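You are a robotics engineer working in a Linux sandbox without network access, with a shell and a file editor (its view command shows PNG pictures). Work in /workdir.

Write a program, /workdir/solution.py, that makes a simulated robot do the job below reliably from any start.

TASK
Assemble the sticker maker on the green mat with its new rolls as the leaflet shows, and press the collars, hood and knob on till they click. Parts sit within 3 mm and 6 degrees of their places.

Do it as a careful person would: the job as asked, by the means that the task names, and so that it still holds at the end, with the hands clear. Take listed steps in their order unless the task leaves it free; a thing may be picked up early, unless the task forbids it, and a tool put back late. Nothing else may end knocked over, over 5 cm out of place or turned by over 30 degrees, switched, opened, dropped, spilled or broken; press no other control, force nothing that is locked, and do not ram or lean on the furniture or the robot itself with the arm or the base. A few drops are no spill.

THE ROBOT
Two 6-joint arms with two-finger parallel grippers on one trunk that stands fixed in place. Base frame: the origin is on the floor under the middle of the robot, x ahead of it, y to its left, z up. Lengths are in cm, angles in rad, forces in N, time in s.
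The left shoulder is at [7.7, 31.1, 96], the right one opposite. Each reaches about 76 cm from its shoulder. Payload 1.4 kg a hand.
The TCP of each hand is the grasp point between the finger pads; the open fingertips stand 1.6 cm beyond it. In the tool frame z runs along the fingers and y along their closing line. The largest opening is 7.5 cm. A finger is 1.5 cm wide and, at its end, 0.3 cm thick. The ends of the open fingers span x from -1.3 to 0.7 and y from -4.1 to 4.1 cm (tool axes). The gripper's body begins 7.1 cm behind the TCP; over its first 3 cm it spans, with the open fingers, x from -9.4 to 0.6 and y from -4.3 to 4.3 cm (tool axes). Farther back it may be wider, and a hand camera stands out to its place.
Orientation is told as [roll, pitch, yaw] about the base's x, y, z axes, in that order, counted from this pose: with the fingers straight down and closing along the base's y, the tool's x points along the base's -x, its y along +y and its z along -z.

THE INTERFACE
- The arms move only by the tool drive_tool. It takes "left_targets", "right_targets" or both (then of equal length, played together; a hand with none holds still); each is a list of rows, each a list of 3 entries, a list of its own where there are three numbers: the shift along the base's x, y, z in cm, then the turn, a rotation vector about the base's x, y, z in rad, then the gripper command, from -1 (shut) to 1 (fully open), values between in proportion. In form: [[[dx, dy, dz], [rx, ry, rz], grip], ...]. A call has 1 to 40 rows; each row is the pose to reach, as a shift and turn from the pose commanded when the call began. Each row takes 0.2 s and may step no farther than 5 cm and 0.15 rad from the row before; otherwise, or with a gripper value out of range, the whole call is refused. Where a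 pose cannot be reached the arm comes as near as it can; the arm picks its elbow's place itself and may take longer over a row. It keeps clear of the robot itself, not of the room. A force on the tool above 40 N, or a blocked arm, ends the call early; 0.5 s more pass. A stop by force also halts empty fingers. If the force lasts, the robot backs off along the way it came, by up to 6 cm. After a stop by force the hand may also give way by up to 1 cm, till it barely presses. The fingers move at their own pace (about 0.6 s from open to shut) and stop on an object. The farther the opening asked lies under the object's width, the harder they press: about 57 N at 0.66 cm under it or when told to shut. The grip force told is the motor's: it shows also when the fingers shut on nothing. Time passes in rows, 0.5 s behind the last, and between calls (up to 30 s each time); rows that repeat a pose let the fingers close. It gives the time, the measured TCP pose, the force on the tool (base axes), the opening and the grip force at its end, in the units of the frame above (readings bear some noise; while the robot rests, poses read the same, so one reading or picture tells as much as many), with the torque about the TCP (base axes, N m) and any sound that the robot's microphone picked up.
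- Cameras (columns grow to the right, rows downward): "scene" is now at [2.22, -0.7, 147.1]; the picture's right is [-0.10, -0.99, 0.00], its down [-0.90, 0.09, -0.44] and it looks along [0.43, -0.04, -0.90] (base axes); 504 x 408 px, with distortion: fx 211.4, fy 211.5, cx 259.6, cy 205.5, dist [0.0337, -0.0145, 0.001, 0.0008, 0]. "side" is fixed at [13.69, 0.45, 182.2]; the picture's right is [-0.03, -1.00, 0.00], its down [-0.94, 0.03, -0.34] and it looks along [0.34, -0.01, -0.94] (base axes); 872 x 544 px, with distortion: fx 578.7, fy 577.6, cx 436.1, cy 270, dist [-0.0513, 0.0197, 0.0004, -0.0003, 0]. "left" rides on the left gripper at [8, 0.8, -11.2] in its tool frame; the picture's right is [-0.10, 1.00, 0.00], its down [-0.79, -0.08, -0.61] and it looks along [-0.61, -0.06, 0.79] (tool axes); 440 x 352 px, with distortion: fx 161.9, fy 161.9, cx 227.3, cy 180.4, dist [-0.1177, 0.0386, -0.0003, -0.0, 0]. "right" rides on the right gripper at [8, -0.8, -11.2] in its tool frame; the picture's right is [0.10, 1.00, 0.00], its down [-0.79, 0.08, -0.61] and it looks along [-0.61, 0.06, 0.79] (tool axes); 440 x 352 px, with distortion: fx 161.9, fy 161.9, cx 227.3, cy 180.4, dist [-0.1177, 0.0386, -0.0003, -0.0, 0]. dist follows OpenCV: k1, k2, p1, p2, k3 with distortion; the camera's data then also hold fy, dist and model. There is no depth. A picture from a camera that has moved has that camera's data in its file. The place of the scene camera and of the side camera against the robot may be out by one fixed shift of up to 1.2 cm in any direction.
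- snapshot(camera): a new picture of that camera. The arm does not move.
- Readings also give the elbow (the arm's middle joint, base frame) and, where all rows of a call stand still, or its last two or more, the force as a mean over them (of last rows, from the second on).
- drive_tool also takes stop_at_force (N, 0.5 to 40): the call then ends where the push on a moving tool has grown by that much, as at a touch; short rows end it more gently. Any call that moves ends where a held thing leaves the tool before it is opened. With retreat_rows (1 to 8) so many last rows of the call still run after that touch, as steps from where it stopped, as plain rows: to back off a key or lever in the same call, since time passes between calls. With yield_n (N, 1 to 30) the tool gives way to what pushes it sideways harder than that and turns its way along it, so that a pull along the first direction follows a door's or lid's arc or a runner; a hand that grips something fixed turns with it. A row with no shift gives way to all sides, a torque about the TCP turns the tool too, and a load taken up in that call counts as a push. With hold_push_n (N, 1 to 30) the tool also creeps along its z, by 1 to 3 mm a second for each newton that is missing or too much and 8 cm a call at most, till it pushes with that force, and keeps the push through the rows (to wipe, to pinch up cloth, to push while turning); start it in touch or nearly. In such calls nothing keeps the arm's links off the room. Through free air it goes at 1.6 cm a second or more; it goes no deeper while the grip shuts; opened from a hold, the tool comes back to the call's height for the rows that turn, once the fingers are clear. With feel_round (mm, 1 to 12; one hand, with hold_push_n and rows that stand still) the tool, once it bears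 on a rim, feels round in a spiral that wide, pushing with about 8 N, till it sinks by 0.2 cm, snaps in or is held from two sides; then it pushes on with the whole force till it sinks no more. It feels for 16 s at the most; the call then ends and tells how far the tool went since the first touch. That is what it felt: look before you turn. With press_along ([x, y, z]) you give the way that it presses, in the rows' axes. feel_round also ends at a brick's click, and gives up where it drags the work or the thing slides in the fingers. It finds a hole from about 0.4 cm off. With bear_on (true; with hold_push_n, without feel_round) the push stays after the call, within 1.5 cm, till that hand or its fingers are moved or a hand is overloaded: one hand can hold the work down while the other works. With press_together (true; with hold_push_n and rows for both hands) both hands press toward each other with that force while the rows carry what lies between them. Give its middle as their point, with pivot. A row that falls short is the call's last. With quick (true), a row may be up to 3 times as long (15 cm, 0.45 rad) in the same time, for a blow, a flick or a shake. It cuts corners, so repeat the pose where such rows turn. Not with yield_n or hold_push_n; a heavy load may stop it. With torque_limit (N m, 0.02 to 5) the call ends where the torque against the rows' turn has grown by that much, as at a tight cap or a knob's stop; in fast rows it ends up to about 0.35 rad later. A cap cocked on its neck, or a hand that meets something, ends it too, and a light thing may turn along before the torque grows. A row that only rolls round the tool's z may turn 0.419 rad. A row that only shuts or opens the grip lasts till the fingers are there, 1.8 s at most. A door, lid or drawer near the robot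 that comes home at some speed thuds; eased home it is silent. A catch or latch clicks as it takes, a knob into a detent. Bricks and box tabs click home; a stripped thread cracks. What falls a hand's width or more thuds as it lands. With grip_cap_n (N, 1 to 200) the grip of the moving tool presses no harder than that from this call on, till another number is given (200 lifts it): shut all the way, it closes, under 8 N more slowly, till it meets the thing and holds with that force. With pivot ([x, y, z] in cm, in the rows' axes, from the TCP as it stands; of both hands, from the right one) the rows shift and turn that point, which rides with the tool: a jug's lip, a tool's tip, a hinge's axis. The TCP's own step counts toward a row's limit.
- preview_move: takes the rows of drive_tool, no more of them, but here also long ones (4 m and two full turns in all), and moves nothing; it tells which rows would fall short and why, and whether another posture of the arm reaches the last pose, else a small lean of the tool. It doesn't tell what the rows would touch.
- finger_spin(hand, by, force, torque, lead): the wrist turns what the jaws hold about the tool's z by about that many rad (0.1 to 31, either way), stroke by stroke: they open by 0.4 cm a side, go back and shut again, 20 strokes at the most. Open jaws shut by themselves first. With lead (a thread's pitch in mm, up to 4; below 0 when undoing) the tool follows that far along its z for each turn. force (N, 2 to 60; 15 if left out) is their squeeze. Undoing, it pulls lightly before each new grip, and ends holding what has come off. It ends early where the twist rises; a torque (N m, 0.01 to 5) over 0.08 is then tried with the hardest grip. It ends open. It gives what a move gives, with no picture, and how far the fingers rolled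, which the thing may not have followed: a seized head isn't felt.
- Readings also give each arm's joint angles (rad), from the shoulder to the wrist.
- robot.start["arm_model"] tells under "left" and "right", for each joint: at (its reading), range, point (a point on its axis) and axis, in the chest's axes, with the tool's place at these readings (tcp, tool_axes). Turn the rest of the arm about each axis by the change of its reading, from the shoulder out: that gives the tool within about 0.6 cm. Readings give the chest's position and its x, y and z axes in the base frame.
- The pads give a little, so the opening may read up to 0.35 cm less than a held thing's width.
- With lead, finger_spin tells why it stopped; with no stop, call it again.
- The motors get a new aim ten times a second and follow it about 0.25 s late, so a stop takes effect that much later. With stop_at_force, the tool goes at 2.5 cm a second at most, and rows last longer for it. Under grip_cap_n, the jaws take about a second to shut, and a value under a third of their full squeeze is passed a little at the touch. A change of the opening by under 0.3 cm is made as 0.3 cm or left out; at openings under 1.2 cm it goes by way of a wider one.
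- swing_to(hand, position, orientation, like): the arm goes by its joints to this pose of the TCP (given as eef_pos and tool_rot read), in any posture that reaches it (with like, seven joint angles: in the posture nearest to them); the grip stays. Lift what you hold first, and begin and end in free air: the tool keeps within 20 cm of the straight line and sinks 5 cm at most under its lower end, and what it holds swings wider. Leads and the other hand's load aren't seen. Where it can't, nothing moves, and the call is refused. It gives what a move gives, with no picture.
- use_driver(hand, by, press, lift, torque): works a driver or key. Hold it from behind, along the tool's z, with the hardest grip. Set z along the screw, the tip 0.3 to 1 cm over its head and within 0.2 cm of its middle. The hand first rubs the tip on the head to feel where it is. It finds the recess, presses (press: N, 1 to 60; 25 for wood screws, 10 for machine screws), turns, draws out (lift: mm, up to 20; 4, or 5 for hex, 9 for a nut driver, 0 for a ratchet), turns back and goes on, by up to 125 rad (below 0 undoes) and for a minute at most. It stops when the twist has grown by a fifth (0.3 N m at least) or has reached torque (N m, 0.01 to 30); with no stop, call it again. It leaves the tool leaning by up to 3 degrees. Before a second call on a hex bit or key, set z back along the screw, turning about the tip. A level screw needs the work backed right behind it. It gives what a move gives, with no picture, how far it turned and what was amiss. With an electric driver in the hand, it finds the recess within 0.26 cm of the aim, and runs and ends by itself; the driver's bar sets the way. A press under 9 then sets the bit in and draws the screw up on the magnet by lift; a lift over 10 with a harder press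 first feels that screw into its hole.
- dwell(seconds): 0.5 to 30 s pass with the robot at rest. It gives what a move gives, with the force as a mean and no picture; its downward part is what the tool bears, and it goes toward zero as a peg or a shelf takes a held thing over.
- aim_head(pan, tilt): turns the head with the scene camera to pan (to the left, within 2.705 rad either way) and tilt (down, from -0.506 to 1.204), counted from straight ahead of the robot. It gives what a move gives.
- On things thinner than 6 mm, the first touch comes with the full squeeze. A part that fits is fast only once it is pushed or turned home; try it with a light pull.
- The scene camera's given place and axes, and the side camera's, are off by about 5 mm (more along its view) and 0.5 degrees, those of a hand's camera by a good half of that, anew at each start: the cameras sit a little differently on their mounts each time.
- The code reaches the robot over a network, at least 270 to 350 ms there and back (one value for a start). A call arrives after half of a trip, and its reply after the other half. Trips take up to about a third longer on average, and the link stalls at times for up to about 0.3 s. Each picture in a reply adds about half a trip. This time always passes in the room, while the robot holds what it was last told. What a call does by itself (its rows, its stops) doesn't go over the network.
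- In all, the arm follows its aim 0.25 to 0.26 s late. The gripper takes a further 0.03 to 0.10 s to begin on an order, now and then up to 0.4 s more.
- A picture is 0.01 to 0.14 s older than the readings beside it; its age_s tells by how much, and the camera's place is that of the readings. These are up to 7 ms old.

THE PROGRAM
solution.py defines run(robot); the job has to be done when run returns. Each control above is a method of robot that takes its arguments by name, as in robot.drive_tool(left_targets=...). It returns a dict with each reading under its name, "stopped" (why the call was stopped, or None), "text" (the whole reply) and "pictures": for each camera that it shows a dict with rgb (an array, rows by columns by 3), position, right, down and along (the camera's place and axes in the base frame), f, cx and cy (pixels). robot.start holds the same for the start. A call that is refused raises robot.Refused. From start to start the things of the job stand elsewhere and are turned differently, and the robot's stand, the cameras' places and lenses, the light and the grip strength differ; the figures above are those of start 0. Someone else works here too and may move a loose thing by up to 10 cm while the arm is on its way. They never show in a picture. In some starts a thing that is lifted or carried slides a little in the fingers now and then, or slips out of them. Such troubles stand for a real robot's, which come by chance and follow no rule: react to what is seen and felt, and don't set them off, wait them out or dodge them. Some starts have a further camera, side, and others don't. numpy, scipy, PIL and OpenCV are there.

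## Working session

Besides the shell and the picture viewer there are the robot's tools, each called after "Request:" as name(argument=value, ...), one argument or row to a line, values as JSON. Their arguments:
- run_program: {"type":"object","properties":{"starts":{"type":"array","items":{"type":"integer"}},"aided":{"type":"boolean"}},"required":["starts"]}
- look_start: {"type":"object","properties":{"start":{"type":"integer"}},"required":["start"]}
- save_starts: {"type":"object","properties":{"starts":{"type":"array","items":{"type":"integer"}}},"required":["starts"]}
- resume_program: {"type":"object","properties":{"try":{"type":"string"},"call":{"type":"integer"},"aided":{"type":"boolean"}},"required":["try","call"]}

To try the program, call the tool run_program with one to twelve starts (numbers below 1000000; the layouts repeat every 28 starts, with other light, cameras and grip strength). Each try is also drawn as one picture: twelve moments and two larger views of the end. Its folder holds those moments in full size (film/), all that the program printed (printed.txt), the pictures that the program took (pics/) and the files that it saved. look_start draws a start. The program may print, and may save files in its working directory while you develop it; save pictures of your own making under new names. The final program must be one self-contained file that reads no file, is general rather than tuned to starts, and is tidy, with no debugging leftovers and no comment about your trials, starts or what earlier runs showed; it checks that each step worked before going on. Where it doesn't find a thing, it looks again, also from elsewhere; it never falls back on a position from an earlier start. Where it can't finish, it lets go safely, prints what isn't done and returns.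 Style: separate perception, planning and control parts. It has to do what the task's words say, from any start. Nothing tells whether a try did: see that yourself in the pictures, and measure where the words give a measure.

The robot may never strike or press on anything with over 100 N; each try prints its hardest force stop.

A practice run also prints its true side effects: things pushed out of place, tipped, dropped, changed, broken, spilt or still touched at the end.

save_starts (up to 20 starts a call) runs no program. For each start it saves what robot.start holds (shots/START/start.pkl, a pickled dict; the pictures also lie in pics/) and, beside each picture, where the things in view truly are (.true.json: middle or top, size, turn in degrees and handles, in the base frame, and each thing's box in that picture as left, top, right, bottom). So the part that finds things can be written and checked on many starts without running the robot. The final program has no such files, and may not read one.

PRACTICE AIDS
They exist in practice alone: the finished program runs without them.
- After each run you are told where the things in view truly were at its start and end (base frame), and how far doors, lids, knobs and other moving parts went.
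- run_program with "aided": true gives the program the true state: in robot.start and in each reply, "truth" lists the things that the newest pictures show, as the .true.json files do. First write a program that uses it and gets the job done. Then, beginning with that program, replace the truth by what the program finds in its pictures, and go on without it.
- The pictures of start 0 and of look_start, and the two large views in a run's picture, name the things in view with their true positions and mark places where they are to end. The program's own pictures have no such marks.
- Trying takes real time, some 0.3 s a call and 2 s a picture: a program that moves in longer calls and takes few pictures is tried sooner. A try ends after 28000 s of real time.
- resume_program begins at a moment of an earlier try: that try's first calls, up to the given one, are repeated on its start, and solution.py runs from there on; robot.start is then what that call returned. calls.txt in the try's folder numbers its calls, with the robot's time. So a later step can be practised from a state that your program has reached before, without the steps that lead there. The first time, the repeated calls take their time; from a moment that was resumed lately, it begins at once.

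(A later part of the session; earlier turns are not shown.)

```bash
cd /workdir; cat src/30_shapes.py
```

```text
# =============================================================================================
# Perception: the shapes of the parts, and fitting them to edges in the pictures
# =============================================================================================

# Upright solids in a part's own frame, whose origin is the middle of its underside.
# A cylinder or box of no height is only a line on a face, such as the rim of a hole.
Cylinder = namedtuple('Cylinder', 'x y radius low high')
Box = namedtuple('Box', 'x y half_x half_y low high')

PLATE_TOP = 1.
ROLLER_PINS = [Cylinder(1.2, y, .29, PLATE_TOP, 4.23) for y in (1.05, -1.05)]
SPINDLES = [Cylinder(-5.02, y, .6, PLATE_TOP, 4.85) for y in (3.3, -3.3)]
SPINDLE_STUBS = [Cylinder(s.x, s.y, .38, s.high, 5.7) for s in SPINDLES]
SPOOL_PIN = Cylinder(5.5, 3.4, .39, PLATE_TOP, 3.43)
SLOT_BLOCK = Box(5.6, -1.6, 2.1, .56, PLATE_TOP, 2.08)
SLOT = Box(5.6, -1.6, 1.73, .23, 2.08, 2.08)
RAILS = ([Box(0, y, 7., .16, PLATE_TOP, 1.7) for y in (6.45, -6.45)]
         + [Box(x, 0, .16, 5., PLATE_TOP, 1.7) for x in (8.45, -8.45)])
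HOOD_SHELL = Box(0, 0, 9., 7., 0, 5.3)
HOOD_BAR = Box(0, 0, 1.93, .63, 5.3, 7.2)
HOOD_RING = [Cylinder(SPOOL_PIN.x, SPOOL_PIN.y, radius, 5.33, 5.33) for radius in (.81, 1.13)]
HOLDER = Box(0, 0, 2.3, .8, 0, .97)
TRUNK = Box(0, 0, TRUNK_FRONT, 40., 60., TRUNK_TOP)
SPOOL_FLANGE = Cylinder(0, 0, 2.1, 4.1, 5.)
SPOOL_NECK = Cylinder(0, 0, .69, 5., 5.5)
SPOOL_STUB = Cylinder(0, 0, .39, 5.5, 6.5)


def bored(radius, height, *rims):
    return [Cylinder(0, 0, radius, 0, height)] + [Cylinder(0, 0, r, height, height) for r in rims]


SHAPES = {
    'base': [Box(0, 0, 9., 7., 0, PLATE_TOP), SPOOL_PIN, SLOT_BLOCK, SLOT, *ROLLER_PINS, *SPINDLES,
             *SPINDLE_STUBS, *RAILS],
    'roller': bored(1., 3.8, .3),
    'guide': [Box(0, 0, 1.7, .19, 0, 4.)],
    'spool': [Cylinder(0, 0, 2.1, 0, .3), Cylinder(0, 0, 1.19, .3, 4.1), SPOOL_FLANGE, SPOOL_NECK,
              SPOOL_STUB],
    'adhesive roll': bored(2.5, 3.8, .62),
    'backing roll': bored(2.5, 3.8, .62),
    'collar': bored(1.18, .95, .36),
    'hood': [HOOD_SHELL, HOOD_BAR, *HOOD_RING],
    'knob': bored(1.66, 1.8),
}


def volume_points(shape, step, inset=0.):
    """Points all through a shape and on its faces, which lie by the inset within the true ones."""
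    clouds = []
    for solid in shape:
        half = np.array([solid[2], solid[-3], (solid.high - solid.low) / 2])
        if half[2] == 0:
            continue
        half = np.maximum(half - inset, .02)
        axes = [np.linspace(-1, 1, max(int(np.ceil(2 * h / step)) + 1, 3 if k < 2 else 2)) for k, h in enumerate(half)]
        cloud = np.stack(np.meshgrid(*axes), -1).reshape(-1, 3)
        if isinstance(solid, Cylinder):
            cloud[:, :2] = unit(cloud[:, :2]) * abs(cloud[:, :2]).max(1)[:, None]
        clouds.append(cloud * half + [solid.x, solid.y, (solid.low + solid.high) / 2])
    return np.vstack(clouds) if clouds else np.zeros((0, 3))


def distance(points, things, most=3.):
    """Signed distance from points to the nearest of the things, given as (shape, pose), up to most."""
    flat = points.reshape(-1, 3)
    nearest = np.array(np.broadcast_to(most, points.shape[:-1]), float).ravel()
    for shape, frame in things:
        solids = [solid for solid in shape if solid.high > solid.low]
        reach = np.max([(abs(s.x) + s[2], abs(s.y) + s[-3], max(s.high, -s.low)) for s in solids], 0)
        local = (flat - frame[:3, 3]) @ frame[:3, :3]
        beyond = abs(local) - reach
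        near = np.flatnonzero((beyond[:, 0] < nearest) & (beyond[:, 1] < nearest) & (beyond[:, 2] < nearest))
        x, y, z = local[near].T
        for solid in solids:
            above = np.maximum(z - solid.high, solid.low - z)
            if isinstance(solid, Cylinder):
                beside = np.hypot(x - solid.x, y - solid.y) - solid.radius
            else:
                beside = outside(abs(x - solid.x) - solid.half_x, abs(y - solid.y) - solid.half_y)
            nearest[near] = np.minimum(nearest[near], outside(beside, above))
    return nearest.reshape(points.shape[:-1])


def outside(a, b):
    """Signed distance to a corner, from the signed distances to its two faces."""
    return np.hypot(np.maximum(a, 0), np.maximum(b, 0)) + np.minimum(np.maximum(a, b), 0)


def edge_points(shape, eye, step):
    """Points on a shape's edges and outline as seen from the eye, and the edges' directions."""
    points, directions = [], []

    def add_line(start, end):
        count = int(length(end - start) / step)
        points.append(start + np.outer((np.arange(count) + .5) / max(count, 1), end - start))
        directions.append(np.tile(unit(end - start), (count, 1)))

    for solid in shape:
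        foot, rise = np.array([solid.x, solid.y, solid.low]), UP * (solid.high - solid.low)
        if isinstance(solid, Cylinder):
            angles = np.linspace(0, 2 * np.pi, max(8, int(2 * np.pi * solid.radius / step)), endpoint=False)
            spokes = about(2, angles)
            for z in {solid.low, solid.high}:
                points.append(spokes[..., 0] * solid.radius + [solid.x, solid.y, z])
                directions.append(spokes[..., 1])
            sight = eye - foot
            spread = np.arccos(min(solid.radius / max(length(sight[:2]), 1e-6), 1))
            for angle in np.arctan2(sight[1], sight[0]) + np.array([-spread, spread]):
                start = foot + about(2, angle)[:, 0] * solid.radius
                add_line(start, start + rise)
        else:
            corners = foot + np.array([[1, 1, 0], [1, -1, 0], [-1, -1, 0], [-1, 1, 0]]) * [solid.half_x, solid.half_y, 0]
            for start, end in zip(corners, np.roll(corners, 1, 0)):
                add_line(start, start + rise)
                for z in {0, rise[2]}:
                    add_line(start + UP * z, end + UP * z)
    return np.vstack(points), np.vstack(directions)


def hides(shape, points, eye, inset=.03):
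    """Which points lie behind the shape as seen from the eye, all in the shape's frame."""
    far = length(eye - points)
    way = (eye - points) / far[:, None]
    way = np.where(abs(way) < 1e-9, 1e-9, way)
    hidden = np.zeros(len(points), bool)
    for solid in shape:
        if solid.high == solid.low:
            continue
        span = (np.array([solid.low + inset, solid.high - inset]) - points[:, 2:]) / way[:, 2:]
        enter, leave, offset = span.min(1), span.max(1), points[:, :2] - solid[:2]
        if isinstance(solid, Cylinder):
            a, b = (way[:, :2] ** 2).sum(1), (offset * way[:, :2]).sum(1)
            root = b * b - a * ((offset ** 2).sum(1) - (solid.radius - inset) ** 2)
            half = np.sqrt(np.maximum(root, 0))
            enter = np.maximum(enter, (-b - half) / a)
            leave = np.where(root > 0, np.minimum(leave, (-b + half) / a), -1)
        else:
            for k in (0, 1):
                span = (np.array([-1, 1]) * (solid[2 + k] - inset) - offset[:, k:k + 1]) / way[:, k:k + 1]
                enter, leave = np.maximum(enter, span.min(1)), np.minimum(leave, span.max(1))
        hidden |= (leave > np.maximum(enter, 0)) & (enter < far)
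    return hidden


def covered(points, eye, others, inset=-.1):
    """Which points are hidden by any of the other things, given as (shape, pose)."""
    hidden = np.zeros(len(points), bool)
    for shape, frame in others:
        back = inverse(frame)
        hidden |= hides(shape, apply(back, points), apply(back, eye), inset)
    return hidden


Fit = namedtuple('Fit', 'frame support count spread')
ON_MAT = np.array([1., 1., .01, .002, .002, .3])
ANY_POSE = np.array([1., 1., 1., .4, .4, .3])


def fit_edges(shape, frame, views, doubt=ON_MAT, others=(), reaches=(3, 2, 1.5, 1.5), step=.25):
    """Refines a pose so that the shape's edges lie on edges in the views.

    The doubt tells how far the pose may shift and turn. The support is the share of the
    visible edge points that lie on an edge in the end.
    """
    start, prior = frame, np.diag(1 / np.asarray(doubt) ** 2)
    for reach in reaches:
        jacs, misses, weights = [], [], []
        for view in views:
            eye = apply(inverse(frame), view.eye)
            local, along = edge_points(shape, eye, step)
            world = apply(frame, local)
            uv = view.project(world)
            seen = view.shows(uv) & ((world - view.eye) @ view.frame[:3, 2] > 3)
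            seen[seen] = ~hides(shape, local[seen], eye) & ~covered(world[seen], view.eye, others)
            if seen.sum() < 4:
                continue
            world, uv = world[seen], uv[seen]
            tangents = (view.project(world + .02 * along[seen] @ frame[:3, :3].T) - uv) / .02
            normals = unit(tangents)[:, ::-1] * [1, -1]
            offsets, change = profiles(view.rgb.astype(np.float32), uv, normals, reach)
            miss, height = best_peaks(offsets, length(change), np.exp(-.85 * (offsets[1:-1] / reach) ** 2))
            slope = np.array([((view.project(world + .01 * e) - uv) * normals).sum(1) for e in np.eye(3)]).T / .01
            jacs.append(np.c_[slope, np.cross(world - frame[:3, 3], slope)])
            misses.append(miss)
            weights.append(np.c_[np.clip((height - 3) / 22, 0, 1), np.minimum(length(tangents) * step / 2, 1)])
        if not jacs:
            return Fit(frame, 0., 0, np.asarray(doubt, float))
        jac, miss, (clear, share) = np.vstack(jacs), np.concatenate(misses), np.vstack(weights).T
        twist, gone = np.zeros(6), twist_between(start, frame)
        for scale in (.6, .45, .3, .3, .3):
            left = miss - jac @ twist
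            trust = 6 * clear * share / (1 + (left / (scale * reach)) ** 2)
            information = jac.T @ (jac * trust[:, None]) + prior
            twist = np.linalg.solve(information, jac.T @ (trust * miss) - prior @ gone)
        frame = twisted(frame, twist)
    support = np.average(np.sqrt(clear) * np.exp(-(left / .7) ** 2), weights=share)
    return Fit(frame, support, share.sum(), np.sqrt(np.diag(np.linalg.inv(information))))
```

```bash
cd /workdir; cat src/40_finding.py
```

```text
# =============================================================================================
# Perception: finding the parts
# =============================================================================================

# Colours as hue range (degrees) and least saturation, once the mat has given the white balance.
HUES = {'mat': (180, 230, .2), 'wood': (280, 330, .2), 'pink': (0, 30, .3), 'purple': (38, 70, .35),
        'blue': (110, 165, .17), 'green': (215, 245, .5), 'yellow': (265, 290, .6), 'orange': (291, 315, .6)}
LABELS = {name: k + 1 for k, name in enumerate([*HUES, 'white', 'grey'])}
GREY_AGAINST_MAT = np.array([.33, .17])
PAINT = {'base': [('pink', SHAPES['base'][:1])],
         'hood': [('pink', [HOOD_BAR]), ('grey', [HOOD_SHELL])],
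         'adhesive roll': [('orange', SHAPES['adhesive roll'])],
         'backing roll': [('blue', SHAPES['backing roll'])],
         'spool': [('green', SHAPES['spool'])],
         'knob': [('purple', SHAPES['knob'])],
         'guide': [('yellow', [SHAPES['guide'][0]._replace(low=HOLDER.high)])],
         'collar': [('white', SHAPES['collar'])],
         'roller': [('grey', SHAPES['roller'])]}
# Heights over the ground at which a part's colour is looked for, and the blob's radius there.
SLICES = {'base': ([1.], 7.), 'hood': ([6.3], 1.2), 'adhesive roll': ([2.], 2.5),
          'backing roll': ([2.], 2.5), 'spool': ([2.1], 1.6), 'knob': ([1.], 1.6),
          'guide': ([2.6, .2], 1.), 'collar': ([.6], 1.2), 'roller': ([1.], 1.1)}
ROUND = ('roller', 'spool', 'adhesive roll', 'backing roll', 'collar', 'knob')
SAME_BOTH_WAYS_UP = ('roller', 'adhesive roll', 'backing roll', 'collar', 'guide')
LARGE = ('base', 'hood')
SEARCH_AREA = ((-20., 24.), (-50., 50.))


def middle_of(kind):
    return UP * max(solid.high for solid in SHAPES[kind]) / 2


def colour_labels(view, mat_colour):
    light = np.log(cv2.GaussianBlur(view.rgb, (0, 0), .6) + np.float32(10)) - np.log(mat_colour + 10)
    red, blue = np.moveaxis(light[..., [0, 2]] - light[..., 1:2] - GREY_AGAINST_MAT, -1, 0)
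    hue, saturation = np.degrees(np.arctan2(blue, red)) % 360, np.hypot(red, blue)
    labels = np.zeros(hue.shape, np.uint8)
    labels[(saturation < .17) & (light.mean(2) > .45)] = LABELS['white']
    labels[(saturation < .17) & (light.mean(2) < .35)] = LABELS['grey']
    for name, (low, high, least) in HUES.items():
        labels[(hue > low) & (hue < high) & (saturation > least)] = LABELS[name]
    return labels


def silhouette(view, things):
    """Mask of the pixels that the things, given as (shape, pose), may cover."""
    mask = np.zeros(view.blocked.shape, np.uint8)
    for shape, frame in things:
        for solid in shape:
            points = apply(frame, volume_points([solid], 2., -.25))
            local = apply(inverse(view.frame), points)
            points = points[local[:, 2] > .45 * length(local)]
            if len(points) > 2:
                cv2.fillConvexPoly(mask, cv2.convexHull(np.round(view.project(points)).astype(np.int32)), 1)
    return mask > 0


def colour_votes(sights, colour, points):
    """How much the points are seen in the colour, and how much they are seen at all.

    A sight is a view with a mask of the pixels that tell nothing.
    """
    hits, seen = np.zeros((2,) + points.shape[:-1])
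    for view, unknown in sights:
        offset, uv = points - view.eye, view.project(points)
        far = length(offset)
        shown = view.shows(uv, 1) & (offset @ view.frame[:3, 2] > .45 * far) & (offset[..., 2] < -.2 * far)
        columns, rows = np.moveaxis(np.where(shown[..., None], uv + .5, 0).astype(int), -1, 0)
        weight = (shown & ~unknown[rows, columns]) * np.minimum((25 / far) ** 2, 1)
        label = view.labels[rows, columns]
        hit, bare = label == LABELS[colour], (label == LABELS['mat']) | (label == LABELS['wood'])
        seen += weight * np.where(hit | bare, 1, .3)
        hits += weight * hit
    return hits, seen


def colour_match(kind, frames, sights):
    """The share of the part that is seen in its colour, for a stack of poses."""
    shares = []
    for colour, solids in PAINT[kind]:
        size = max(2 * max(solid[2:-2]) for solid in solids)
        local = volume_points(solids, max(.8, size / 11), .15)
        hits, seen = colour_votes(sights, colour, apply(frames, local))
        shares.append(hits.sum(1) / (seen.sum(1) + .05 * len(local)))
    return np.mean(shares, 0)


def ground_height(points, things):
    """Height of the table, the mat or a large flat part under each point."""
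    height = np.where((abs(points[..., :2]) <= MAT_HALF).all(-1), 0, -MAT_THICKNESS)
    for shape, frame in things:
        slab = shape[0]
        if isinstance(slab, Box) and slab.half_y > 5:
            local = (points[..., :2] - frame[:2, 3]) @ frame[:2, :2]
            height = np.where((abs(local) <= slab[2:4]).all(-1), frame[2, 3] + slab.high, height)
    return height


def rested(kind, turns, spots, things):
    """Poses in which the part, turned so and with its middle over the spots, touches the ground."""
    local = volume_points(SHAPES[kind][:3], 3. if kind in LARGE else .6) - middle_of(kind)
    points = apply(pose(turns, np.c_[spots, np.zeros(len(spots))]), local)
    height = (ground_height(points, things) - points[..., 2]).max(1)
    return pose(turns, np.c_[spots, height] - turns @ middle_of(kind))


def resting_turns(kind, spot):
    """The ways in which a part may rest at a spot: upright, lying, or leaning on the mat's edge."""
    half_turn = about(2, np.radians(np.arange(0, 180, 15)))
    if kind in LARGE:
        return [half_turn]
    lying = half_turn @ about(0, np.pi / 2)
    if kind not in SAME_BOTH_WAYS_UP or kind == 'guide':
        lying = np.r_[lying, about(2, np.pi) @ lying]
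    if kind == 'guide':
        return [half_turn, lying]
    families = [np.eye(3)[None], lying]
    for axis in (0, 1):
        if abs(abs(spot[axis]) - MAT_HALF[axis]) < 3.5:
            hinge = np.cross(UP, np.eye(3)[axis] * np.sign(spot[axis]))
            families += [rotation(np.outer(np.radians(leans), hinge)) for leans in ((12, 18, 24), (31, 38, 46))]
    return families


def likely_spots(kind, sights, things, count):
    """Places where the views agree on a blob of the part's colour and size."""
    cell, (heights, radius) = .4, SLICES[kind]
    grid = np.stack(np.meshgrid(*(np.arange(*span, cell) for span in SEARCH_AREA), [0.], indexing='ij'), -1)[:, :, 0]
    ground, score = ground_height(grid, things), 0
    for height in heights:
        hits, seen = colour_votes(sights, PAINT[kind][0][0], grid + UP * (ground + height)[..., None])
        share = hits / (seen + .1)
        inner, outer = (cv2.GaussianBlur(share, (0, 0), k * radius / cell) for k in (.5, 1.5))
        score = np.maximum(score, inner - outer)
    reach = 2 * int(1.2 * radius / cell) + 1
    peaks = (score == cv2.dilate(score, np.ones((reach, reach), np.uint8))) & (score > max(.06, .35 * score.max()))
    return grid[peaks][np.argsort(-score[peaks])[:count], :2]


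def closest_sights(sights, point, count=6):
    def nearness(sight):
        view, unknown = sight
        uv = view.project(point)
        shown = view.shows(uv) and not unknown[int(uv[1]), int(uv[0])]
        return (.1 + shown) * max(unit(point - view.eye) @ view.frame[:3, 2] - .45, 0) ** .3 / length(point - view.eye)
    return sorted(sights, key=nearness, reverse=True)[:count]


def colour_pose(kind, turns, spot, sights, things):
    """The pose near a spot, turned in about one of these ways, that fills the part's colour best."""
    spots = np.tile(spot, (len(turns), 1))
    moves = np.mgrid[-1:2, -1:2, -1:2].reshape(3, -1).T[np.argsort(np.arange(27) != 13)]
    for step, keep in ((.8, 4), (.7, 3), (.5, 2), (.3, 2), (.2, 1), (.1, 1)):
        tried_turns = (about(2, moves[:, 2] * step * .15) @ turns[:, None]).reshape(-1, 3, 3)
        tried_spots = (spots[:, None] + moves[:, :2] * step).reshape(-1, 2)
        frames = rested(kind, tried_turns, tried_spots, things)
        match = colour_match(kind, frames, sights).reshape(len(turns), -1)
        kept = np.argsort(-match.max(1))[:keep]
        best = kept * len(moves) + match.argmax(1)[kept]
        turns, spots = tried_turns[best], tried_spots[best]
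    return frames[best[0]], match.max()


def is_upright(frame):
    return tilt_of(frame) < .05


def refined(shape, frame, views, things, reaches=(3, 2, 1.5, 1.5), free=False):
    """Fits a resting part to the edges. Unless it leans or is set free, it stays flat on its ground."""
    opaque = [thing for thing in things if thing[0] is not SHAPES['hood']]
    flat = abs(np.sin(2 * tilt_of(frame))) < .06 and not free
    doubt = np.array([1, 1, .002, .0005, .0005, .3] if flat else [.5, .5, .2, .15, .15, .3])
    return fit_edges(shape, frame, views, doubt, opaque, reaches, .4 if shape[0][2] > 5 else .25)


def sights_for(kind, views, things):
    """The views, each with the pixels that other things cover. The base's plate hides nothing."""
    if kind != 'hood':
        things = [(SPINDLES + SPINDLE_STUBS if shape is SHAPES['base'] else shape, frame) for shape, frame in things]
    return [(view, silhouette(view, things)) for view in views]


def find_part(kind, views, things, furniture=()):
    """The likeliest pose of a part of this kind beside the known things, and a score up to 1."""
    sights, wide = sights_for(kind, views, things), (5, 4, 3, 2, 1.5, 1.5)
    best_score, best_frame = 0., None
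    for spot in likely_spots(kind, sights, things, 4):
        near = closest_sights(sights, np.r_[spot, 1.])
        close_views = [view for view, _ in near]

        def score_of(fit):
            return fit.support * (1 + 2 * colour_match(kind, fit.frame[None], near)[0]) / 3 * min(fit.count / 15, 1)

        guesses = [colour_pose(kind, turns, spot, near, things) for turns in resting_turns(kind, spot)]
        frames = [frame for frame, match in guesses if match > .3]
        if kind in LARGE:
            frames += [frame @ flat_pose(0, 0, yaw=np.pi) for frame in frames]
        fits = [refined(SHAPES[kind], frame, close_views, things, wide) for frame in frames]
        if not fits:
            continue
        fit = max(fits, key=lambda fit: score_of(fit) + .04 * is_upright(fit.frame))
        freed = refined(SHAPES[kind], fit.frame, close_views, things, wide, free=True)
        if score_of(freed) > score_of(fit) + .1:
            fit = freed
        middle = apply(fit.frame, middle_of(kind))
        if score_of(fit) > best_score and middle[0] > SEARCH_AREA[0][0] and distance(middle, furniture) > .6:
            best_score, best_frame = score_of(fit), fit.frame
    return best_frame, best_score


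def find_leaflet(views):
    """The leaflet as a slab that leans back from its white foot behind the mat, or None."""
    xs, ys = np.arange(MAT_HALF[0] + 2, 34, .5), np.arange(-60, 60, .5)
    grid = np.stack(np.meshgrid(xs, ys, [-MAT_THICKNESS], indexing='ij'), -1)[:, :, 0]
    hits, seen = colour_votes([(view, view.blocked) for view in views], 'white', grid)
    paper = cv2.morphologyEx((hits > .4 * seen + .02).astype(np.uint8), cv2.MORPH_OPEN, np.ones((3, 9), np.uint8))
    if paper.sum() < 100:
        return None
    front = np.argmax(paper.any(1))
    span = ys[paper[front:front + 8].any(0)]
    sheet = Box(1., 0, 1., max(np.ptp(span) / 2, 21.), -1., 30.)
    return [sheet], pose(about(1, .38), (xs[front] - .5, (span[0] + span[-1]) / 2, -MAT_THICKNESS))


def slide_in_hand(kind, held, view, mount, others):
    """The shift, in the tool's frame, by which a held part is seen to have slid down between the pads."""
    from_world = mount @ inverse(view.frame)
    view = copy(view)
    view.frame = mount
    others = [(shape, from_world @ frame) for shape, frame in others if shape is not SHAPES['hood']]
    shifts = np.outer(np.arange(0, 1.6, .1), unit(from_world[:3, 2] * [-1, 0, -1]))
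    support = np.array([fit_edges(SHAPES[kind], shifted(held, shift), [view], [.03, .02, .03, .003, .01, .003], others,
                                  (1.5, 1.5), .5 if kind in LARGE else .2).support for shift in shifts])
    return shifts[np.argmax(support)] * (support.max() > max(support[0] + .17, .42))


# ---- What is known of the table ----

KIT = ['base', 'hood', 'guide', 'adhesive roll', 'backing roll', 'spool', 'knob', 'collar', 'collar',
       'roller', 'roller']
GROUND = [([Box(0, 0, 200., 200., -20., -MAT_THICKNESS), Box(0, 0, *MAT_HALF, -20., 0)], np.eye(4))]
ANYWHERE = [([Box(2., 0, 22., 50., -1., 8.3)], np.eye(4))]  # the room in which a lost part may be


class Part:
    """A part of the kit. It lies at frame, or sits on the base at seat, or is held or lost."""

    def __init__(self, kind):
        self.kind, self.shape = kind, SHAPES[kind]
        self.frame = self.seat = self.last_seen = None
        self.held = False
        self.valid_from, self.inspected, self.searches = 0, None, 0

    @property
    def lost(self):
        return self.frame is None and self.seat is None and not self.held


class Scene:
    """The parts, the furniture and the views that they are known from."""

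    def __init__(self):
        self.parts = [Part(kind) for kind in KIT]
        self.base = self.parts[0]
        self.furniture, self.views, self.holder = [], [], None

    def frame_of(self, part):
        if part.seat is None or self.base.frame is None:
            return part.frame
        return self.base.frame @ part.seat

    def things(self, *without):
        frames = [(part, self.frame_of(part)) for part in self.parts if part not in without]
        return [(part.shape, frame) for part, frame in frames if frame is not None]

    def obstacles(self, *without):
        return self.things(*without) + self.furniture + GROUND

    def hazards(self):
        """What a travelling hand has to keep clear of."""
        return self.obstacles() + ANYWHERE * any(part.lost for part in self.parts)

    def outline(self, part):
        """A part's shape; the guide's with its holder, the base's with the opaque parts that sit on it."""
        solids = list(part.shape)
        if part.kind == 'guide' and self.holder is not None and length(twist_between(self.holder, part.frame)) < .7:
            solids.append(HOLDER)
        for fitted in self.parts:
            if part is self.base and fitted.seat is not None and fitted.kind != 'hood':
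                x, y, z = fitted.seat[:3, 3]
                solids += [s._replace(x=s.x + x, y=s.y + y, low=s.low + z, high=s.high + z) for s in fitted.shape]
        return solids

    def lose(self, part, point=None):
        """Forgets where a part is, and that the views so far could tell."""
        part.last_seen = apply(self.frame_of(part), middle_of(part.kind)) if point is None else point
        self.set_down(part, None)

    def set_down(self, part, frame):
        part.frame, part.seat, part.held, part.valid_from = frame, None, False, len(self.views)

    def add(self, view):
        """Takes in a view, and loses the parts that it should show and does not."""
        missing = [part for part in self.parts if part.frame is not None and self.denies(view, part)]
        for part in missing:
            print('The %s is no longer where it was.' % part.kind)
            self.lose(part)
        self.views.append(view)

    def denies(self, view, part):
        colour, solids = PAINT[part.kind][0]
        points = apply(part.frame, volume_points(solids, 2. if part.kind == 'base' else .8, .3))
        if length(points.mean(0) - view.eye) > 36 or view.shows(view.project(points)).mean() < .5:
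            return False
        sights = sights_for(part.kind, [view], self.things(part))
        (hits, seen), (mat, _), (wood, _) = (colour_votes(sights, name, points) for name in (colour, 'mat', 'wood'))
        against = seen - hits if part.kind == 'hood' else mat + wood
        return (seen > 0).mean() > .5 and against.sum() > (.3 if part.kind == 'base' else .75) * seen.sum()

    def find(self, part):
        """Looks for a part in the views that are still valid for it."""
        views = self.views[part.valid_from:][-16:]
        frame, score = find_part(part.kind, views, self.things(part), self.furniture) if views else (None, 0)
        if score < (.27 if part.kind == 'hood' else .42):
            return False
        part.frame = frame
        if part.kind == 'guide' and self.holder is None and is_upright(frame):
            self.holder = frame
            self.furniture.append(([HOLDER], frame))
        return True
```

```bash
cd /workdir; cat src/50_planning.py
```

```text
# =============================================================================================
# Planning: how to hold a part, and by which stations it gets to its seat
# =============================================================================================

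# The seat is in the base's frame. At entry above it the part meets its pin, and above clear it
# is free of its neighbours too.
Step = namedtuple('Step', 'kind seat entry clear clicks')
STEPS = ([Step('roller', flat_pose(p.x, p.y, PLATE_TOP), 3.35, 3.8, False) for p in ROLLER_PINS]
         + [Step('guide', flat_pose(SLOT.x, SLOT.y, PLATE_TOP), 1.08, 1.08, False),
            Step('spool', flat_pose(SPOOL_PIN.x, SPOOL_PIN.y, PLATE_TOP), 2.55, 2.65, False)]
         + [Step(kind, flat_pose(s.x, s.y, PLATE_TOP), 3.85, 3.85, False)
            for kind, s in zip(('adhesive roll', 'backing roll'), SPINDLES)]
         + [Step('collar', flat_pose(s.x, s.y, s.high), .85, .85, True) for s in SPINDLES]
         + [Step('hood', flat_pose(0, 0, PLATE_TOP), .7, 1.3, True),
            Step('knob', flat_pose(SPOOL_PIN.x, SPOOL_PIN.y, PLATE_TOP + SPOOL_STUB.low), 1., 1., True)])

# A place to grip. The point lies by depth beyond the TCP, the fingertips stay above the floor,
# and the yaws (degrees) turn the closing line away from the part's y axis.
Handle = namedtuple('Handle', 'point yaws width depth floor cost')
ROLL_HANDLES = [Handle((0, 0, 2.6), [0], 5., .5, .3, 0)]
HANDLES = {
    'roller': [Handle((0, 0, 2.7), [0], 2., .6, .3, 0), Handle((0, 0, 3.1), [0], 2., 1.1, .3, .4),
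               Handle((0, 0, 2.3), [0], 2., 1.1, .3, .6)],
    'guide': [Handle((0, 0, 2.9), [90, 270], 3.4, .6, .3, 0), Handle((0, 0, 3.1), [0, 180], .38, .9, .3, 1.5)],
    'spool': [Handle((0, 0, 4.55), [0], 4.2, .6, .3, 0), Handle((0, 0, 2.6), [0], 2.38, .9, .6, 1.)],
    'adhesive roll': ROLL_HANDLES,
    'backing roll': ROLL_HANDLES,
    'collar': [Handle((0, 0, .7), [0], 2.36, 1.15, .27, 0)],
    'hood': [Handle((0, 0, 6.3), [90, 270], 3.86, .9, 5.6, 0), Handle((0, 0, 6.3), [0, 180], 1.26, .9, 5.6, .3)],
    'knob': [Handle((0, 0, 1.1), [0], 3.32, .9, .35, 0), Handle((0, 0, 1.4), [0], 3.32, 1.15, .35, .6)],
    'base': [Handle((1.2, 0, 2.3), [0, 180], 2.68, 1., 1.4, 0),
             *[Handle((p.x, p.y, 2.6), range(0, 360, 30), .58, .9, 1.4, 1.) for p in ROLLER_PINS],
             *[Handle((s.x, s.y, 3.2), range(0, 360, 30), 1.2, .5, 1.4, 2.5) for s in SPINDLES]],
}
FINGER_GAP = .65
LEG_COST = 4.
MOST_LEAN = np.radians(64)

Hold = namedtuple('Hold', 'frame width cost')
Leg = namedtuple('Leg', 'arm hold take put last cost')


@lru_cache(None)
def gripper_balls(opening, side):
    """The gripper as rows of x, y, z and radius, in the tool's frame."""
    balls = []
    for z in (1.5, 1.1, .7, .3, -.2, -.8, -1.4, -2.2, -3.1, -4., -4.9, -6.3):
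        low, high, thick = (np.interp(-z, -FINGER_SECTIONS[:, 0], column) for column in FINGER_SECTIONS[:, 1:].T)
        radius = min(thick / 2, .45)
        layers = np.linspace(radius, thick - radius, int(np.ceil(thick / .9)))
        xs = np.linspace(low + radius, high - radius, int((high - low) / max(.35, 2.2 * radius)) + 2)
        balls += [(x, sign * (opening / 2 + y), z, radius) for x in xs for y in layers for sign in (-1, 1)]
    balls += [(x, y, -7.6, 1.3) for x in np.linspace(-8.5, 0, 5) for y in np.linspace(-3.4, 3.4, 4)]
    balls += [(-4.4, 0, z, 3.5) for z in (-11, -14, -17)]
    balls += [(x, .1 * x * side, -11.6, 1.2) for x in (1, 3, 5)] + [(8.3, .8 * side, -11.5, 2.)]
    return np.array(balls)


def part_balls(kind, frame):
    """A part as balls, in the frame that its pose is given in."""
    step = 1.5 if kind in LARGE else 1.
    points = apply(frame, volume_points(SHAPES[kind], step))
    return np.c_[points, np.zeros(len(points))]


def clearance(tools, balls, obstacles):
    """The least gap, up to 3 cm, between the balls and the obstacles for each pose of the tool."""
    return (distance(apply(tools, balls[:, :3]), obstacles, 3. + balls[:, 3]) - balls[:, 3]).min(-1)


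@lru_cache(None)
def holds_for(kind):
    """The poses of the tool in the part's frame in which nothing but the pads touch it."""
    pitches = np.r_[-35:66:5, -135:-40:10, 75:160:10] if kind not in LARGE else np.r_[-10:56:8]
    holds = []
    for handle, pitch in product(HANDLES[kind], np.radians(pitches)):
        tips = handle.floor + (1.6 - handle.depth) * np.cos(pitch) + .6 * abs(np.sin(pitch))
        point = np.r_[handle.point[:2], max(handle.point[2], tips)]
        for turn in tool_turn(np.radians(handle.yaws), pitch):
            frame = pose(turn, point - handle.depth * turn[:, 2])
            openings = handle.width + np.array([.4, .9, 2 * FINGER_GAP])
            if all(clearance(frame, gripper_balls(o, 0), [(SHAPES[kind], np.eye(4))]) > .12 for o in openings):
                holds.append(Hold(frame, handle.width, handle.cost))
    return holds


def lookalikes(kind, frame):
    """The poses of a part that cannot be told from this one."""
    turns = about(2, np.radians(np.arange(0, 360, 10))) if kind in ROUND else np.eye(3)[None]
    if kind == 'guide':
        turns = about(2, [0, np.pi])
    if kind in SAME_BOTH_WAYS_UP and tilt_of(frame) > 1:
        turns = np.r_[turns, turns @ about(1, np.pi)]
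    return frame @ pose(turns, middle_of(kind) - turns @ middle_of(kind))


def posture_costs(arm, tools):
    """How awkward each tool pose is for the arm; infinite where it cannot be had."""
    lean, slant = np.arccos(np.clip(-tools[..., 2, 2], -1, 1)), abs(tools[..., 2, 1])
    costs = np.full(lean.shape, np.inf)
    sane = (lean < MOST_LEAN) & (slant < .37)
    q = arm.model.joints(tools[sane])
    margin = np.minimum(arm.model.margin(tools[sane]), arm.model.margin(shifted(tools[sane], 5 * UP)) + .03)
    costs[sane] = np.where(margin > .025, 1.5 * lean[sane] ** 2 + 12 * slant[sane] ** 2 + .1 * q[:, 5] ** 2
                           + 2.5 * np.exp(-np.maximum(margin, 0) / .07), np.inf)
    for tool in arm.shunned:
        unlike = 3 - (tools[..., :3, :3] * tool[:3, :3]).sum((-1, -2))
        costs += 2 * np.exp(-unlike / .15) * (length(tools[..., :2, 3] - tool[:2, 3]) < 4)
    return costs


def crowding_costs(tools, frames, kind, width, side, obstacles):
    """How near the hand comes to things as it goes straight down to a part at frames and shuts."""
    lifts = shifted(tools[:, None], np.outer([0, .8, 2., 3.5, 5.], UP))
    wide = gripper_balls(width + 2 * FINGER_GAP, side)
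    gaps = np.minimum(clearance(lifts, wide, obstacles), clearance(lifts, gripper_balls(width, side), obstacles))
    own = clearance(inverse(frames)[:, None] @ lifts, wide, [(SHAPES[kind], np.eye(4))]).min(1)
    costs = 4 * np.exp(-np.maximum(gaps[:, 1:].min(1), 0) / .3)
    return np.where((gaps.min(1) > .08) & (own > .15), costs, np.inf)


class Station:
    """A place where a part is taken or put, in any of several poses, and what each hold costs there.

    The costs leave out crowding until they are checked.
    """

    def __init__(self, kind, frames, arms, holds, obstacles, extra=0., weight=1.):
        self.kind, self.frames, self.arms, self.holds, self.obstacles = kind, frames, arms, holds, obstacles
        tools = frames @ np.array([hold.frame for hold in holds])[:, None]
        self.each = np.array([weight * posture_costs(arm, tools) + extra for arm in arms])
        self.costs = self.each.min(-1)
        self.checked = np.zeros(self.costs.shape, bool)

    def check(self, choice):
        """Makes the cost of one arm and hold exact; tells whether it already was."""
        if self.checked[choice]:
            return True
        costs, hold = self.each[choice], self.holds[choice[1]]
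        tried = np.flatnonzero(np.isfinite(costs))
        costs[tried] += crowding_costs(self.frames[tried] @ hold.frame, self.frames[tried], self.kind,
                                       hold.width, self.arms[choice[0]].side, self.obstacles)
        self.costs[choice], self.checked[choice] = costs.min(), True
        return False

    def best_frame(self, choice):
        return self.frames[np.argmin(self.each[choice])]


def cheapest_route(takes, puts, allowed):
    """The first leg of the cheapest way from takes[0] to puts[0]; the other stations are relays."""
    arms, holds = takes[0].arms, takes[0].holds
    hold_costs = np.array([hold.cost for hold in holds]) + LEG_COST
    take, put = (np.array([station.costs for station in stations]) for stations in (takes, puts))
    legs = (take[:, None] + put + hold_costs).min((2, 3)) + np.where(allowed, 0, np.inf)
    while True:
        to_go, route = [legs[:, 0]], [0]
        for _ in range(2):
            to_go.append((legs + np.r_[0, to_go[-1][1:]]).min(1))
        if not np.isfinite(to_go[-1][0]):
            return None
        for rest in (to_go[1], to_go[0], np.full(len(puts), np.inf)):
            route.append(int(np.argmin(legs[route[-1]] + np.r_[0, rest[1:]])))
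            if route[-1] == 0:
                break
        choices = [np.unravel_index(np.argmin(take[i] + put[j] + hold_costs), take.shape[1:])
                   for i, j in zip(route[:-1], route[1:])]
        exact = True
        for i, j, choice in zip(route[:-1], route[1:], choices):
            if not (takes[i].check(choice) and puts[j].check(choice)):
                exact, take[i], put[j] = False, takes[i].costs, puts[j].costs
                legs[i] = (take[i] + put + hold_costs).min((1, 2)) + np.where(allowed[i], 0, np.inf)
                legs[:, j] = (take + put[j] + hold_costs).min((1, 2)) + np.where(allowed[:, j], 0, np.inf)
                break
        if exact:
            first = choices[0]
            return Leg(arms[first[0]], holds[first[1]], takes[0].best_frame(first),
                       puts[route[1]].best_frame(first), route[1] == 0, to_go[-1][0])


def free_poses(kind, turns, things, count, apart, near):
    """Roomy poses on the mat for a part, some way apart, with what each costs."""
    spots = np.mgrid[-12:13:2, -28:29:2].reshape(2, -1).T.astype(float)
    frames = rested(kind, np.repeat(turns, len(spots), 0), np.tile(spots, (len(turns), 1)), [])
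    points = apply(frames, volume_points(SHAPES[kind][:1 if kind in LARGE else 3], 2.5))
    room = distance(points, things, 6.).min(1)
    rim = (MAT_HALF - abs(points[..., :2])).min((1, 2))
    middles = apply(frames, middle_of(kind))[:, :2]
    costs = np.where((room > 1.2) & (rim > (0 if kind in LARGE else 2)),
                     1.5 * np.exp(-room / 2) + .015 * length(middles - near[:2]), np.inf)
    chosen = []
    for k in np.argsort(costs)[:np.isfinite(costs).sum()]:
        rivals = [j for j in chosen if j // len(spots) == k // len(spots)]
        if len(rivals) < count and all(length(middles[k] - middles[j]) >= apart for j in rivals):
            chosen.append(k)
    return frames[chosen], costs[chosen]


def leaning_poses(kind, frames):
    """An upright round part may be let go leaning a little, as it then rights itself."""
    if kind not in ROUND or not is_upright(frames[0]):
        return frames, np.zeros(len(frames))
    rim = np.array([-SHAPES[kind][0].radius, 0, 0])
    leans = [np.eye(4)] + [pose(about(1, angle), rim * -np.sign(angle) + about(1, angle) @ rim * np.sign(angle))
                           for angle in (.1, .2)]
    return np.concatenate([frames @ lean for lean in leans]), np.repeat([0, 1.5, 3.], len(frames))


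def relay_poses(scene, part, near, standing):
    """Where a part may be set down on the way: upright, and also lying if it does not stand yet."""
    things = scene.things(part) + scene.furniture
    if part.kind not in ROUND:
        return free_poses(part.kind, about(2, np.radians(np.arange(0, 360, 30))), things, 3, 8., near)
    frames, costs = free_poses(part.kind, np.eye(3)[None], things, 24, 5.5, near)
    if not standing:
        turns = about(2, np.radians(np.arange(0, 360, 45))) @ about(0, np.pi / 2)
        lying, lying_costs = free_poses(part.kind, turns, things, 5, 9., near)
        frames, costs = np.r_[frames, lying], np.r_[costs, lying_costs]
    return frames, costs


def plan_leg(scene, part, goals, arms, goal_costs=0.):
    """The next carry that brings a part toward one of the goal poses, or None."""
    kind, holds, obstacles = part.kind, holds_for(part.kind), scene.obstacles(part)
    takes = [Station(kind, lookalikes(kind, part.frame), arms, holds, obstacles)]
    puts = [Station(kind, goals, arms, holds, obstacles, goal_costs, 1.3)]
    sure = is_upright(part.frame) or kind not in ROUND
    direct = cheapest_route(takes, puts, np.array([[sure]]))
    if direct and direct.cost < 2 * LEG_COST + 1 or kind == 'base':
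        return direct
    near = (part.frame[:3, 3] + goals[0, :3, 3]) / 2
    upright = [sure]
    for frame, cost in zip(*relay_poses(scene, part, near, tilt_of(part.frame) < 1)):
        frames = lookalikes(kind, frame)
        takes.append(Station(kind, frames, arms, holds, obstacles))
        frames, extra = leaning_poses(kind, frames)
        puts.append(Station(kind, frames, arms, holds, obstacles, extra + cost))
        upright.append(is_upright(frame))
    allowed = np.ones((len(takes), len(puts)), bool)
    allowed[:, 0] = upright
    return cheapest_route(takes, puts, allowed)


def plan_held(scene, part, goals, arm, hold, goal_costs=0.):
    """The best of the goal poses for a part that is already in the hand, or None."""
    station = Station(part.kind, goals, [arm], [hold], scene.obstacles(part), goal_costs)
    station.check((0, 0))
    return station.best_frame((0, 0)) if np.isfinite(station.costs[0, 0]) else None


def base_goals(scene, arms):
    """Poses, with costs, to which the base is worth moving as it overhangs the mat or lies far off."""
    pins = np.array([step.seat[:3, 3] for step in STEPS])
    shoulders = np.array([apply(arm.model.from_base, shoulder(arm.side)) for arm in arms])

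    def strain(frames):
        points = apply(frames, pins)[..., :2]
        reach = length(points[..., None, :] - shoulders[:, :2]).min(-1).max(-1)
        overhang = (abs(points) - MAT_HALF + 1.5).max((-1, -2))
        return .4 * np.maximum(reach - 57, 0) + 8 * (overhang > 0)

    here = scene.base.frame
    turns = about(2, yaw_of(here) + np.radians([0, -15, 15]))
    frames, costs = free_poses('base', turns, scene.things(scene.base) + scene.furniture, 99, 0., here[:3, 3])
    costs = strain(frames) + costs + .05 * length(frames[:, :2, 3] - here[:2, 3]) + abs(wrapped(yaw_of(frames) - yaw_of(here)))
    worthwhile = [k for k in np.argsort(costs)[:20] if costs[k] < strain(here) - .5]
    return frames[worthwhile], costs[worthwhile]


# ---- Free moves and viewpoints ----

def raised(tool, balls, obstacles, least):
    """The pose straight above, by least or more, at which the hand is well clear of everything."""
    tools = shifted(tool, np.outer(least + np.arange(0, 12, .5), UP))
    return tools[np.argmax(np.r_[clearance(tools[:-1], balls, obstacles) > 1.3, True])]


def safe_route(arm, goal, balls, obstacles, lowest):
    """Poses by which the hand goes up, over everything at the least height that will do, and down."""
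    best = None
    for level in lowest + np.arange(0, 20, 1.5):
        ends = np.array([shifted(end, UP * max(level - end[2, 3], 0)) for end in (arm.pose, goal)])
        tools = arm.model.rough_pose(np.linspace(*within_limits(arm.model.joints(ends)), 30))
        tools = shifted(tools, np.linspace(*(ends[:, :3, 3] - tools[[0, -1], :3, 3]), 30))
        room = clearance(tools, balls, obstacles).min()
        if best is None or room > best[0]:
            best = room, [*ends, goal]
        if room > 1.8:
            break
    return best[1]


def viewpoint(arm, target, yaw, far, balls, obstacles):
    """A pose from which the hand's camera sees the target past the fingertips and the trunk, or None."""
    sight = unit(np.array([-.3, 0, 1.]))
    for pitch in np.radians(sorted(range(-24, 50, 4), key=abs)):
        turn = tool_turn(yaw, pitch)
        tools = pose(turn, target - (arm.mount[:3, 3] + np.outer(far + np.arange(20), sight)) @ turn.T)
        tools = tools[(tools[:, 2, 3] > (13 if far > 20 else 9)) & (clearance(tools, balls, obstacles) > 2.5)]
        if len(tools) and arm.model.margin(tools[0]) > .1 and not covered(
                target[None], apply(tools[0], arm.mount[:3, 3]), [([TRUNK], arm.model.from_base)], -2.5)[0]:
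            return tools[0]
    return None
```

```bash
cd /workdir; cat src/60_arm.py
```

```text
# =============================================================================================
# Control: one arm
# =============================================================================================

ROW_SHIFT, ROW_TURN, MOST_ROWS = 4.5, .135, 38
CORRECTION = .7  # the arm tends to overshoot in small moves
JOINT_STIFFNESS = 100 * np.array([80., 80., 80., 10., 10., 10.])  # N cm per rad


class Mishap(Exception):
    """Something did not go as planned."""


class Impasse(Exception):
    """There is no way to go on with the job."""


class ArmModel:
    """Learns from the grid how the hand's true pose differs from the pose that is read.

    The state holds joint offsets, sag under gravity, offsets of the tool and of the robot's
    base, and a remainder that fades as the arm moves on.
    """

    LOCAL = np.array([.08] * 3 + [.003] * 3)
    SPREAD = np.r_[[.03] * 6, [3e-4] * 4, [.2] * 3, [.004] * 3, [1.3] * 3, [.01, .01, .015], LOCAL]

    def __init__(self, side, mat):
        self.side, self.from_base = side, inverse(mat)
        self.state, self.covariance = np.zeros(len(self.SPREAD)), np.diag(self.SPREAD ** 2)
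        self.last = None

    def nearness(self, read):
        if self.last is None:
            return 0.
        moved = twist_between(self.last, read)
        return np.exp(-(length(moved[:3]) / 15) ** 2 - (length(moved[3:]) / .6) ** 2)

    def features(self, read):
        jac = jacobian(joints_for(read, self.side), self.side)
        jac = np.kron(np.eye(2), self.from_base[:3, :3]) @ jac
        nominal = self.from_base @ read
        world = np.eye(6)
        world[:3, 3:] = np.cross(np.eye(3), nominal[:3, 3]).T
        return np.c_[jac, jac[:, 1:5] * jac[2, 1:5], np.kron(np.eye(2), nominal[:3, :3]), world,
                     np.eye(6) * self.nearness(read)]

    def true_pose(self, read):
        return twisted(self.from_base @ read, self.features(read) @ self.state)

    def read_pose(self, true):
        read = inverse(self.from_base) @ true
        for _ in range(3):
            read = inverse(self.from_base) @ twisted(self.from_base @ read, twist_between(self.true_pose(read), true))
        return read

    def joints(self, true):
        """Roughly the joint readings for a true pose or a stack of them."""
        offset = pose(rotation(self.state[19:22]), self.state[16:19])
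        return joints_for(inverse(offset @ self.from_base) @ true, self.side) - self.state[:6]

    def margin(self, true):
        """The joints' room at a true pose or a stack, both as they are read and as the links stand."""
        q = self.joints(true)
        links = pose(self.from_base[:3, :3].T @ true[..., :3, :3], forward(q, self.side)[..., :3, 3])
        return np.minimum(joint_margin(q), joint_margin(joints_for(links, self.side)))

    def rough_pose(self, q):
        offset = pose(rotation(self.state[19:22]), self.state[16:19])
        return offset @ self.from_base @ forward(q + self.state[:6], self.side)

    def doubt(self, read):
        rows = self.features(read)[:2]
        return np.sqrt(np.diag(rows @ self.covariance @ rows.T).max() + .2 ** 2)

    def learn(self, read, true, spread):
        fade = np.r_[np.ones(len(self.state) - 6), np.full(6, self.nearness(read))]
        self.state *= fade
        self.covariance *= np.outer(fade, fade)
        self.covariance[-6:, -6:] += np.diag(self.LOCAL ** 2 * (1.3 - fade[-1] ** 2))
        self.last = read
        rows = self.features(read)
        surprise = twist_between(self.from_base @ read, true) - rows @ self.state
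        expected = np.diag(rows @ self.covariance @ rows.T) + spread ** 2
        self.covariance[-6:, -6:] += np.diag(np.maximum(surprise ** 2 - 9 * expected, 0))
        gain = self.covariance @ rows.T @ np.linalg.inv(rows @ self.covariance @ rows.T + np.diag(spread ** 2))
        self.state += gain @ surprise
        self.covariance -= gain @ rows @ self.covariance


class Arm:
    """Moves one hand to poses given in the mat's frame and takes its pictures."""

    def __init__(self, robot, name):
        self.robot, self.name, self.side = robot, name, SIDES[name]
        self.grip, self.clicks, self.mat_colour = 1., 0, None
        self.shunned = []  # poses at which something has gone amiss
        self.take(robot.start)
        view = View(robot.start['pictures'][name])
        self.told_mount = inverse(self.read) @ view.told
        self.mount = fit_mount(self.told_mount, [view], self.width)[0]
        self.model = ArmModel(self.side, np.eye(4))

    def take(self, reply):
        turn = Rotation.from_euler('xyz', reply[self.name + '_tool_rot']).as_matrix()
        self.read = pose(turn @ FINGERS_DOWN, reply[self.name + '_eef_pos'])
        self.width = reply[self.name + '_grip_width']
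        self.clicks += sum(line.startswith('heard') and ('snap' in line or 'click' in line)
                           for line in reply.get('text', '').splitlines())

    @property
    def pose(self):
        return self.model.true_pose(self.read)

    def drive(self, twists):
        """Plays shifts and turns, given along the base's axes from the commanded pose."""
        rows = [[list(map(float, t[:3])), list(map(float, t[3:])), self.grip] for t in twists]
        try:
            reply = self.robot.drive_tool(**{self.name + '_targets': rows})
        except self.robot.Refused as refusal:
            raise Mishap('a move was refused (%s)' % refusal)
        self.take(reply)
        if reply['stopped']:
            raise Mishap('the %s hand was stopped (%s)' % (self.name, reply['stopped']))

    def follow(self, reads):
        """Goes through read poses that lie close to one another; tells whether it got to their end."""
        start = self.read
        while len(reads):
            twists = []
            for read in reads[:MOST_ROWS]:
                twists.append(twist_between(start, read))
                if length(twists[-1][3:]) > 2.6:
                    break
            self.drive(twists)
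            start, reads = reads[len(twists) - 1], reads[len(twists):]
            if length(start[:3, 3] - self.read[:3, 3]) > 3:
                return False
        return True

    def way_to(self, goal):
        return twist_between(self.read, self.model.read_pose(goal))

    def shift(self, twist, step, rests=2):
        """A straight move, with rows at its end in which the arm comes to rest."""
        count = int(max(length(twist[:3]) / step, length(twist[3:]) / ROW_TURN)) + 1
        self.follow([twisted(self.read, twist * min((k + 1) / count, 1)) for k in range(count + rests)])

    def move(self, goal, step=2.):
        self.shift(self.way_to(goal), step)

    def steer(self, goal, down):
        """Goes down by so much, and makes up for most of what the hand lies beside the goal."""
        twist = CORRECTION * self.way_to(goal)
        twist[2] = -down
        self.shift(twist, .3)

    def settle(self, goal, within, tries):
        """Corrects the pose, as the soft joints come to rest beside their aim. Tells what is left."""
        for left in range(tries, -1, -1):
            twist = twist_between(self.pose, goal)
            off = max(length(twist[:2]), .5 * abs(twist[2]), 7 * length(twist[3:]))
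            if off < within or not left:
                return off
            self.shift(self.way_to(goal) * (1 if off > .3 else CORRECTION), .8)

    def swing(self, goals):
        """A move by the joints through several poses, easing in and out lest the arm ring."""
        joints = [joints_for(self.read, self.side)]
        joints += [within_limits(joints_for(self.model.read_pose(goal), self.side)) for goal in goals]
        rows, shares = [self.read], np.linspace(0, 1, 101)
        for start, goal in zip(joints[:-1], joints[1:]):
            fine = forward(start + np.outer(shares, goal - start), self.side)
            steps = np.maximum(length(np.diff(fine[:, :3, 3], axis=0)) / ROW_SHIFT,
                               length(rotvec(fine[1:, :3, :3] @ inverse(fine[:-1])[:, :3, :3])) / ROW_TURN)
            way = np.r_[0, np.cumsum(steps)]
            if way[-1] > .02:
                time = np.linspace(0, 1, int(way[-1] * 1.5) + 4)[1:]
                gone = np.interp(way[-1] * time ** 2 * (3 - 2 * time), way, shares)
                rows += list(forward(start + np.outer(gone, goal - start), self.side))
        return self.follow(rows[1:] + rows[-1:] * 2)

    def lead_for(self, force, point):
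        """How far the command must lead the hand for a pure force at a point, as the joints give."""
        q, to_base = joints_for(self.read, self.side), self.model.from_base[:3, :3].T
        wrench = np.r_[to_base @ force, to_base @ np.cross(point - self.pose[:3, 3], force)]
        return twist_between(self.read, forward(q + jacobian(q, self.side).T @ wrench / JOINT_STIFFNESS, self.side))

    def aim_opening(self, opening):
        """The fingers go to this opening with the next move."""
        self.grip = float(np.clip(2 * opening / FULL_OPENING - 1, -1, 1))

    def set_opening(self, opening):
        self.aim_opening(opening)
        self.drive([np.zeros(6)])

    def snapshot(self, doubt):
        """A picture with the camera's expected pose, and the pose that the grid gives, or None."""
        view = View(self.robot.snapshot(camera=self.name)['pictures'][self.name])
        self.read = view.told @ inverse(self.told_mount)
        view.block_hand(self.mount, self.width)
        view.block_trunk()
        view.frame = self.pose @ self.mount
        fit, lead = register_on_grid(view, doubt) or (None, 0)
        sure = lead > 4 and length(twist_between(view.frame, fit.frame)[3:]) < .03 + .1 * doubt
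        return view, fit if sure else None

    def look(self):
        """A picture, placed by the grid if it can be. One that surprises is taken again after a rest."""
        doubt = self.model.doubt(self.read)
        view, fit = self.snapshot(doubt)
        if not fit or length((fit.frame @ inverse(self.mount) - self.pose)[:3, 3]) > 2.2 * doubt:
            self.take(self.robot.dwell(seconds=1.))
            view, fit = self.snapshot(max(doubt, .4))
        if fit:
            spread = np.repeat([.02 + length(fit.spread[:3]), .001 + length(fit.spread[3:])], 3)
            self.model.learn(self.read, fit.frame @ inverse(self.mount), spread)
            view.frame, view.on_grid = fit.frame, True
        green = mat_and_wood(cv2.medianBlur(view.rgb, 3))[0] & ~view.blocked
        if green.sum() > 1500 or self.mat_colour is None:
            self.mat_colour = np.median(view.rgb[green], 0) if green.any() else np.array([90., 125, 100])
        view.labels = colour_labels(view, self.mat_colour)
        return view
```

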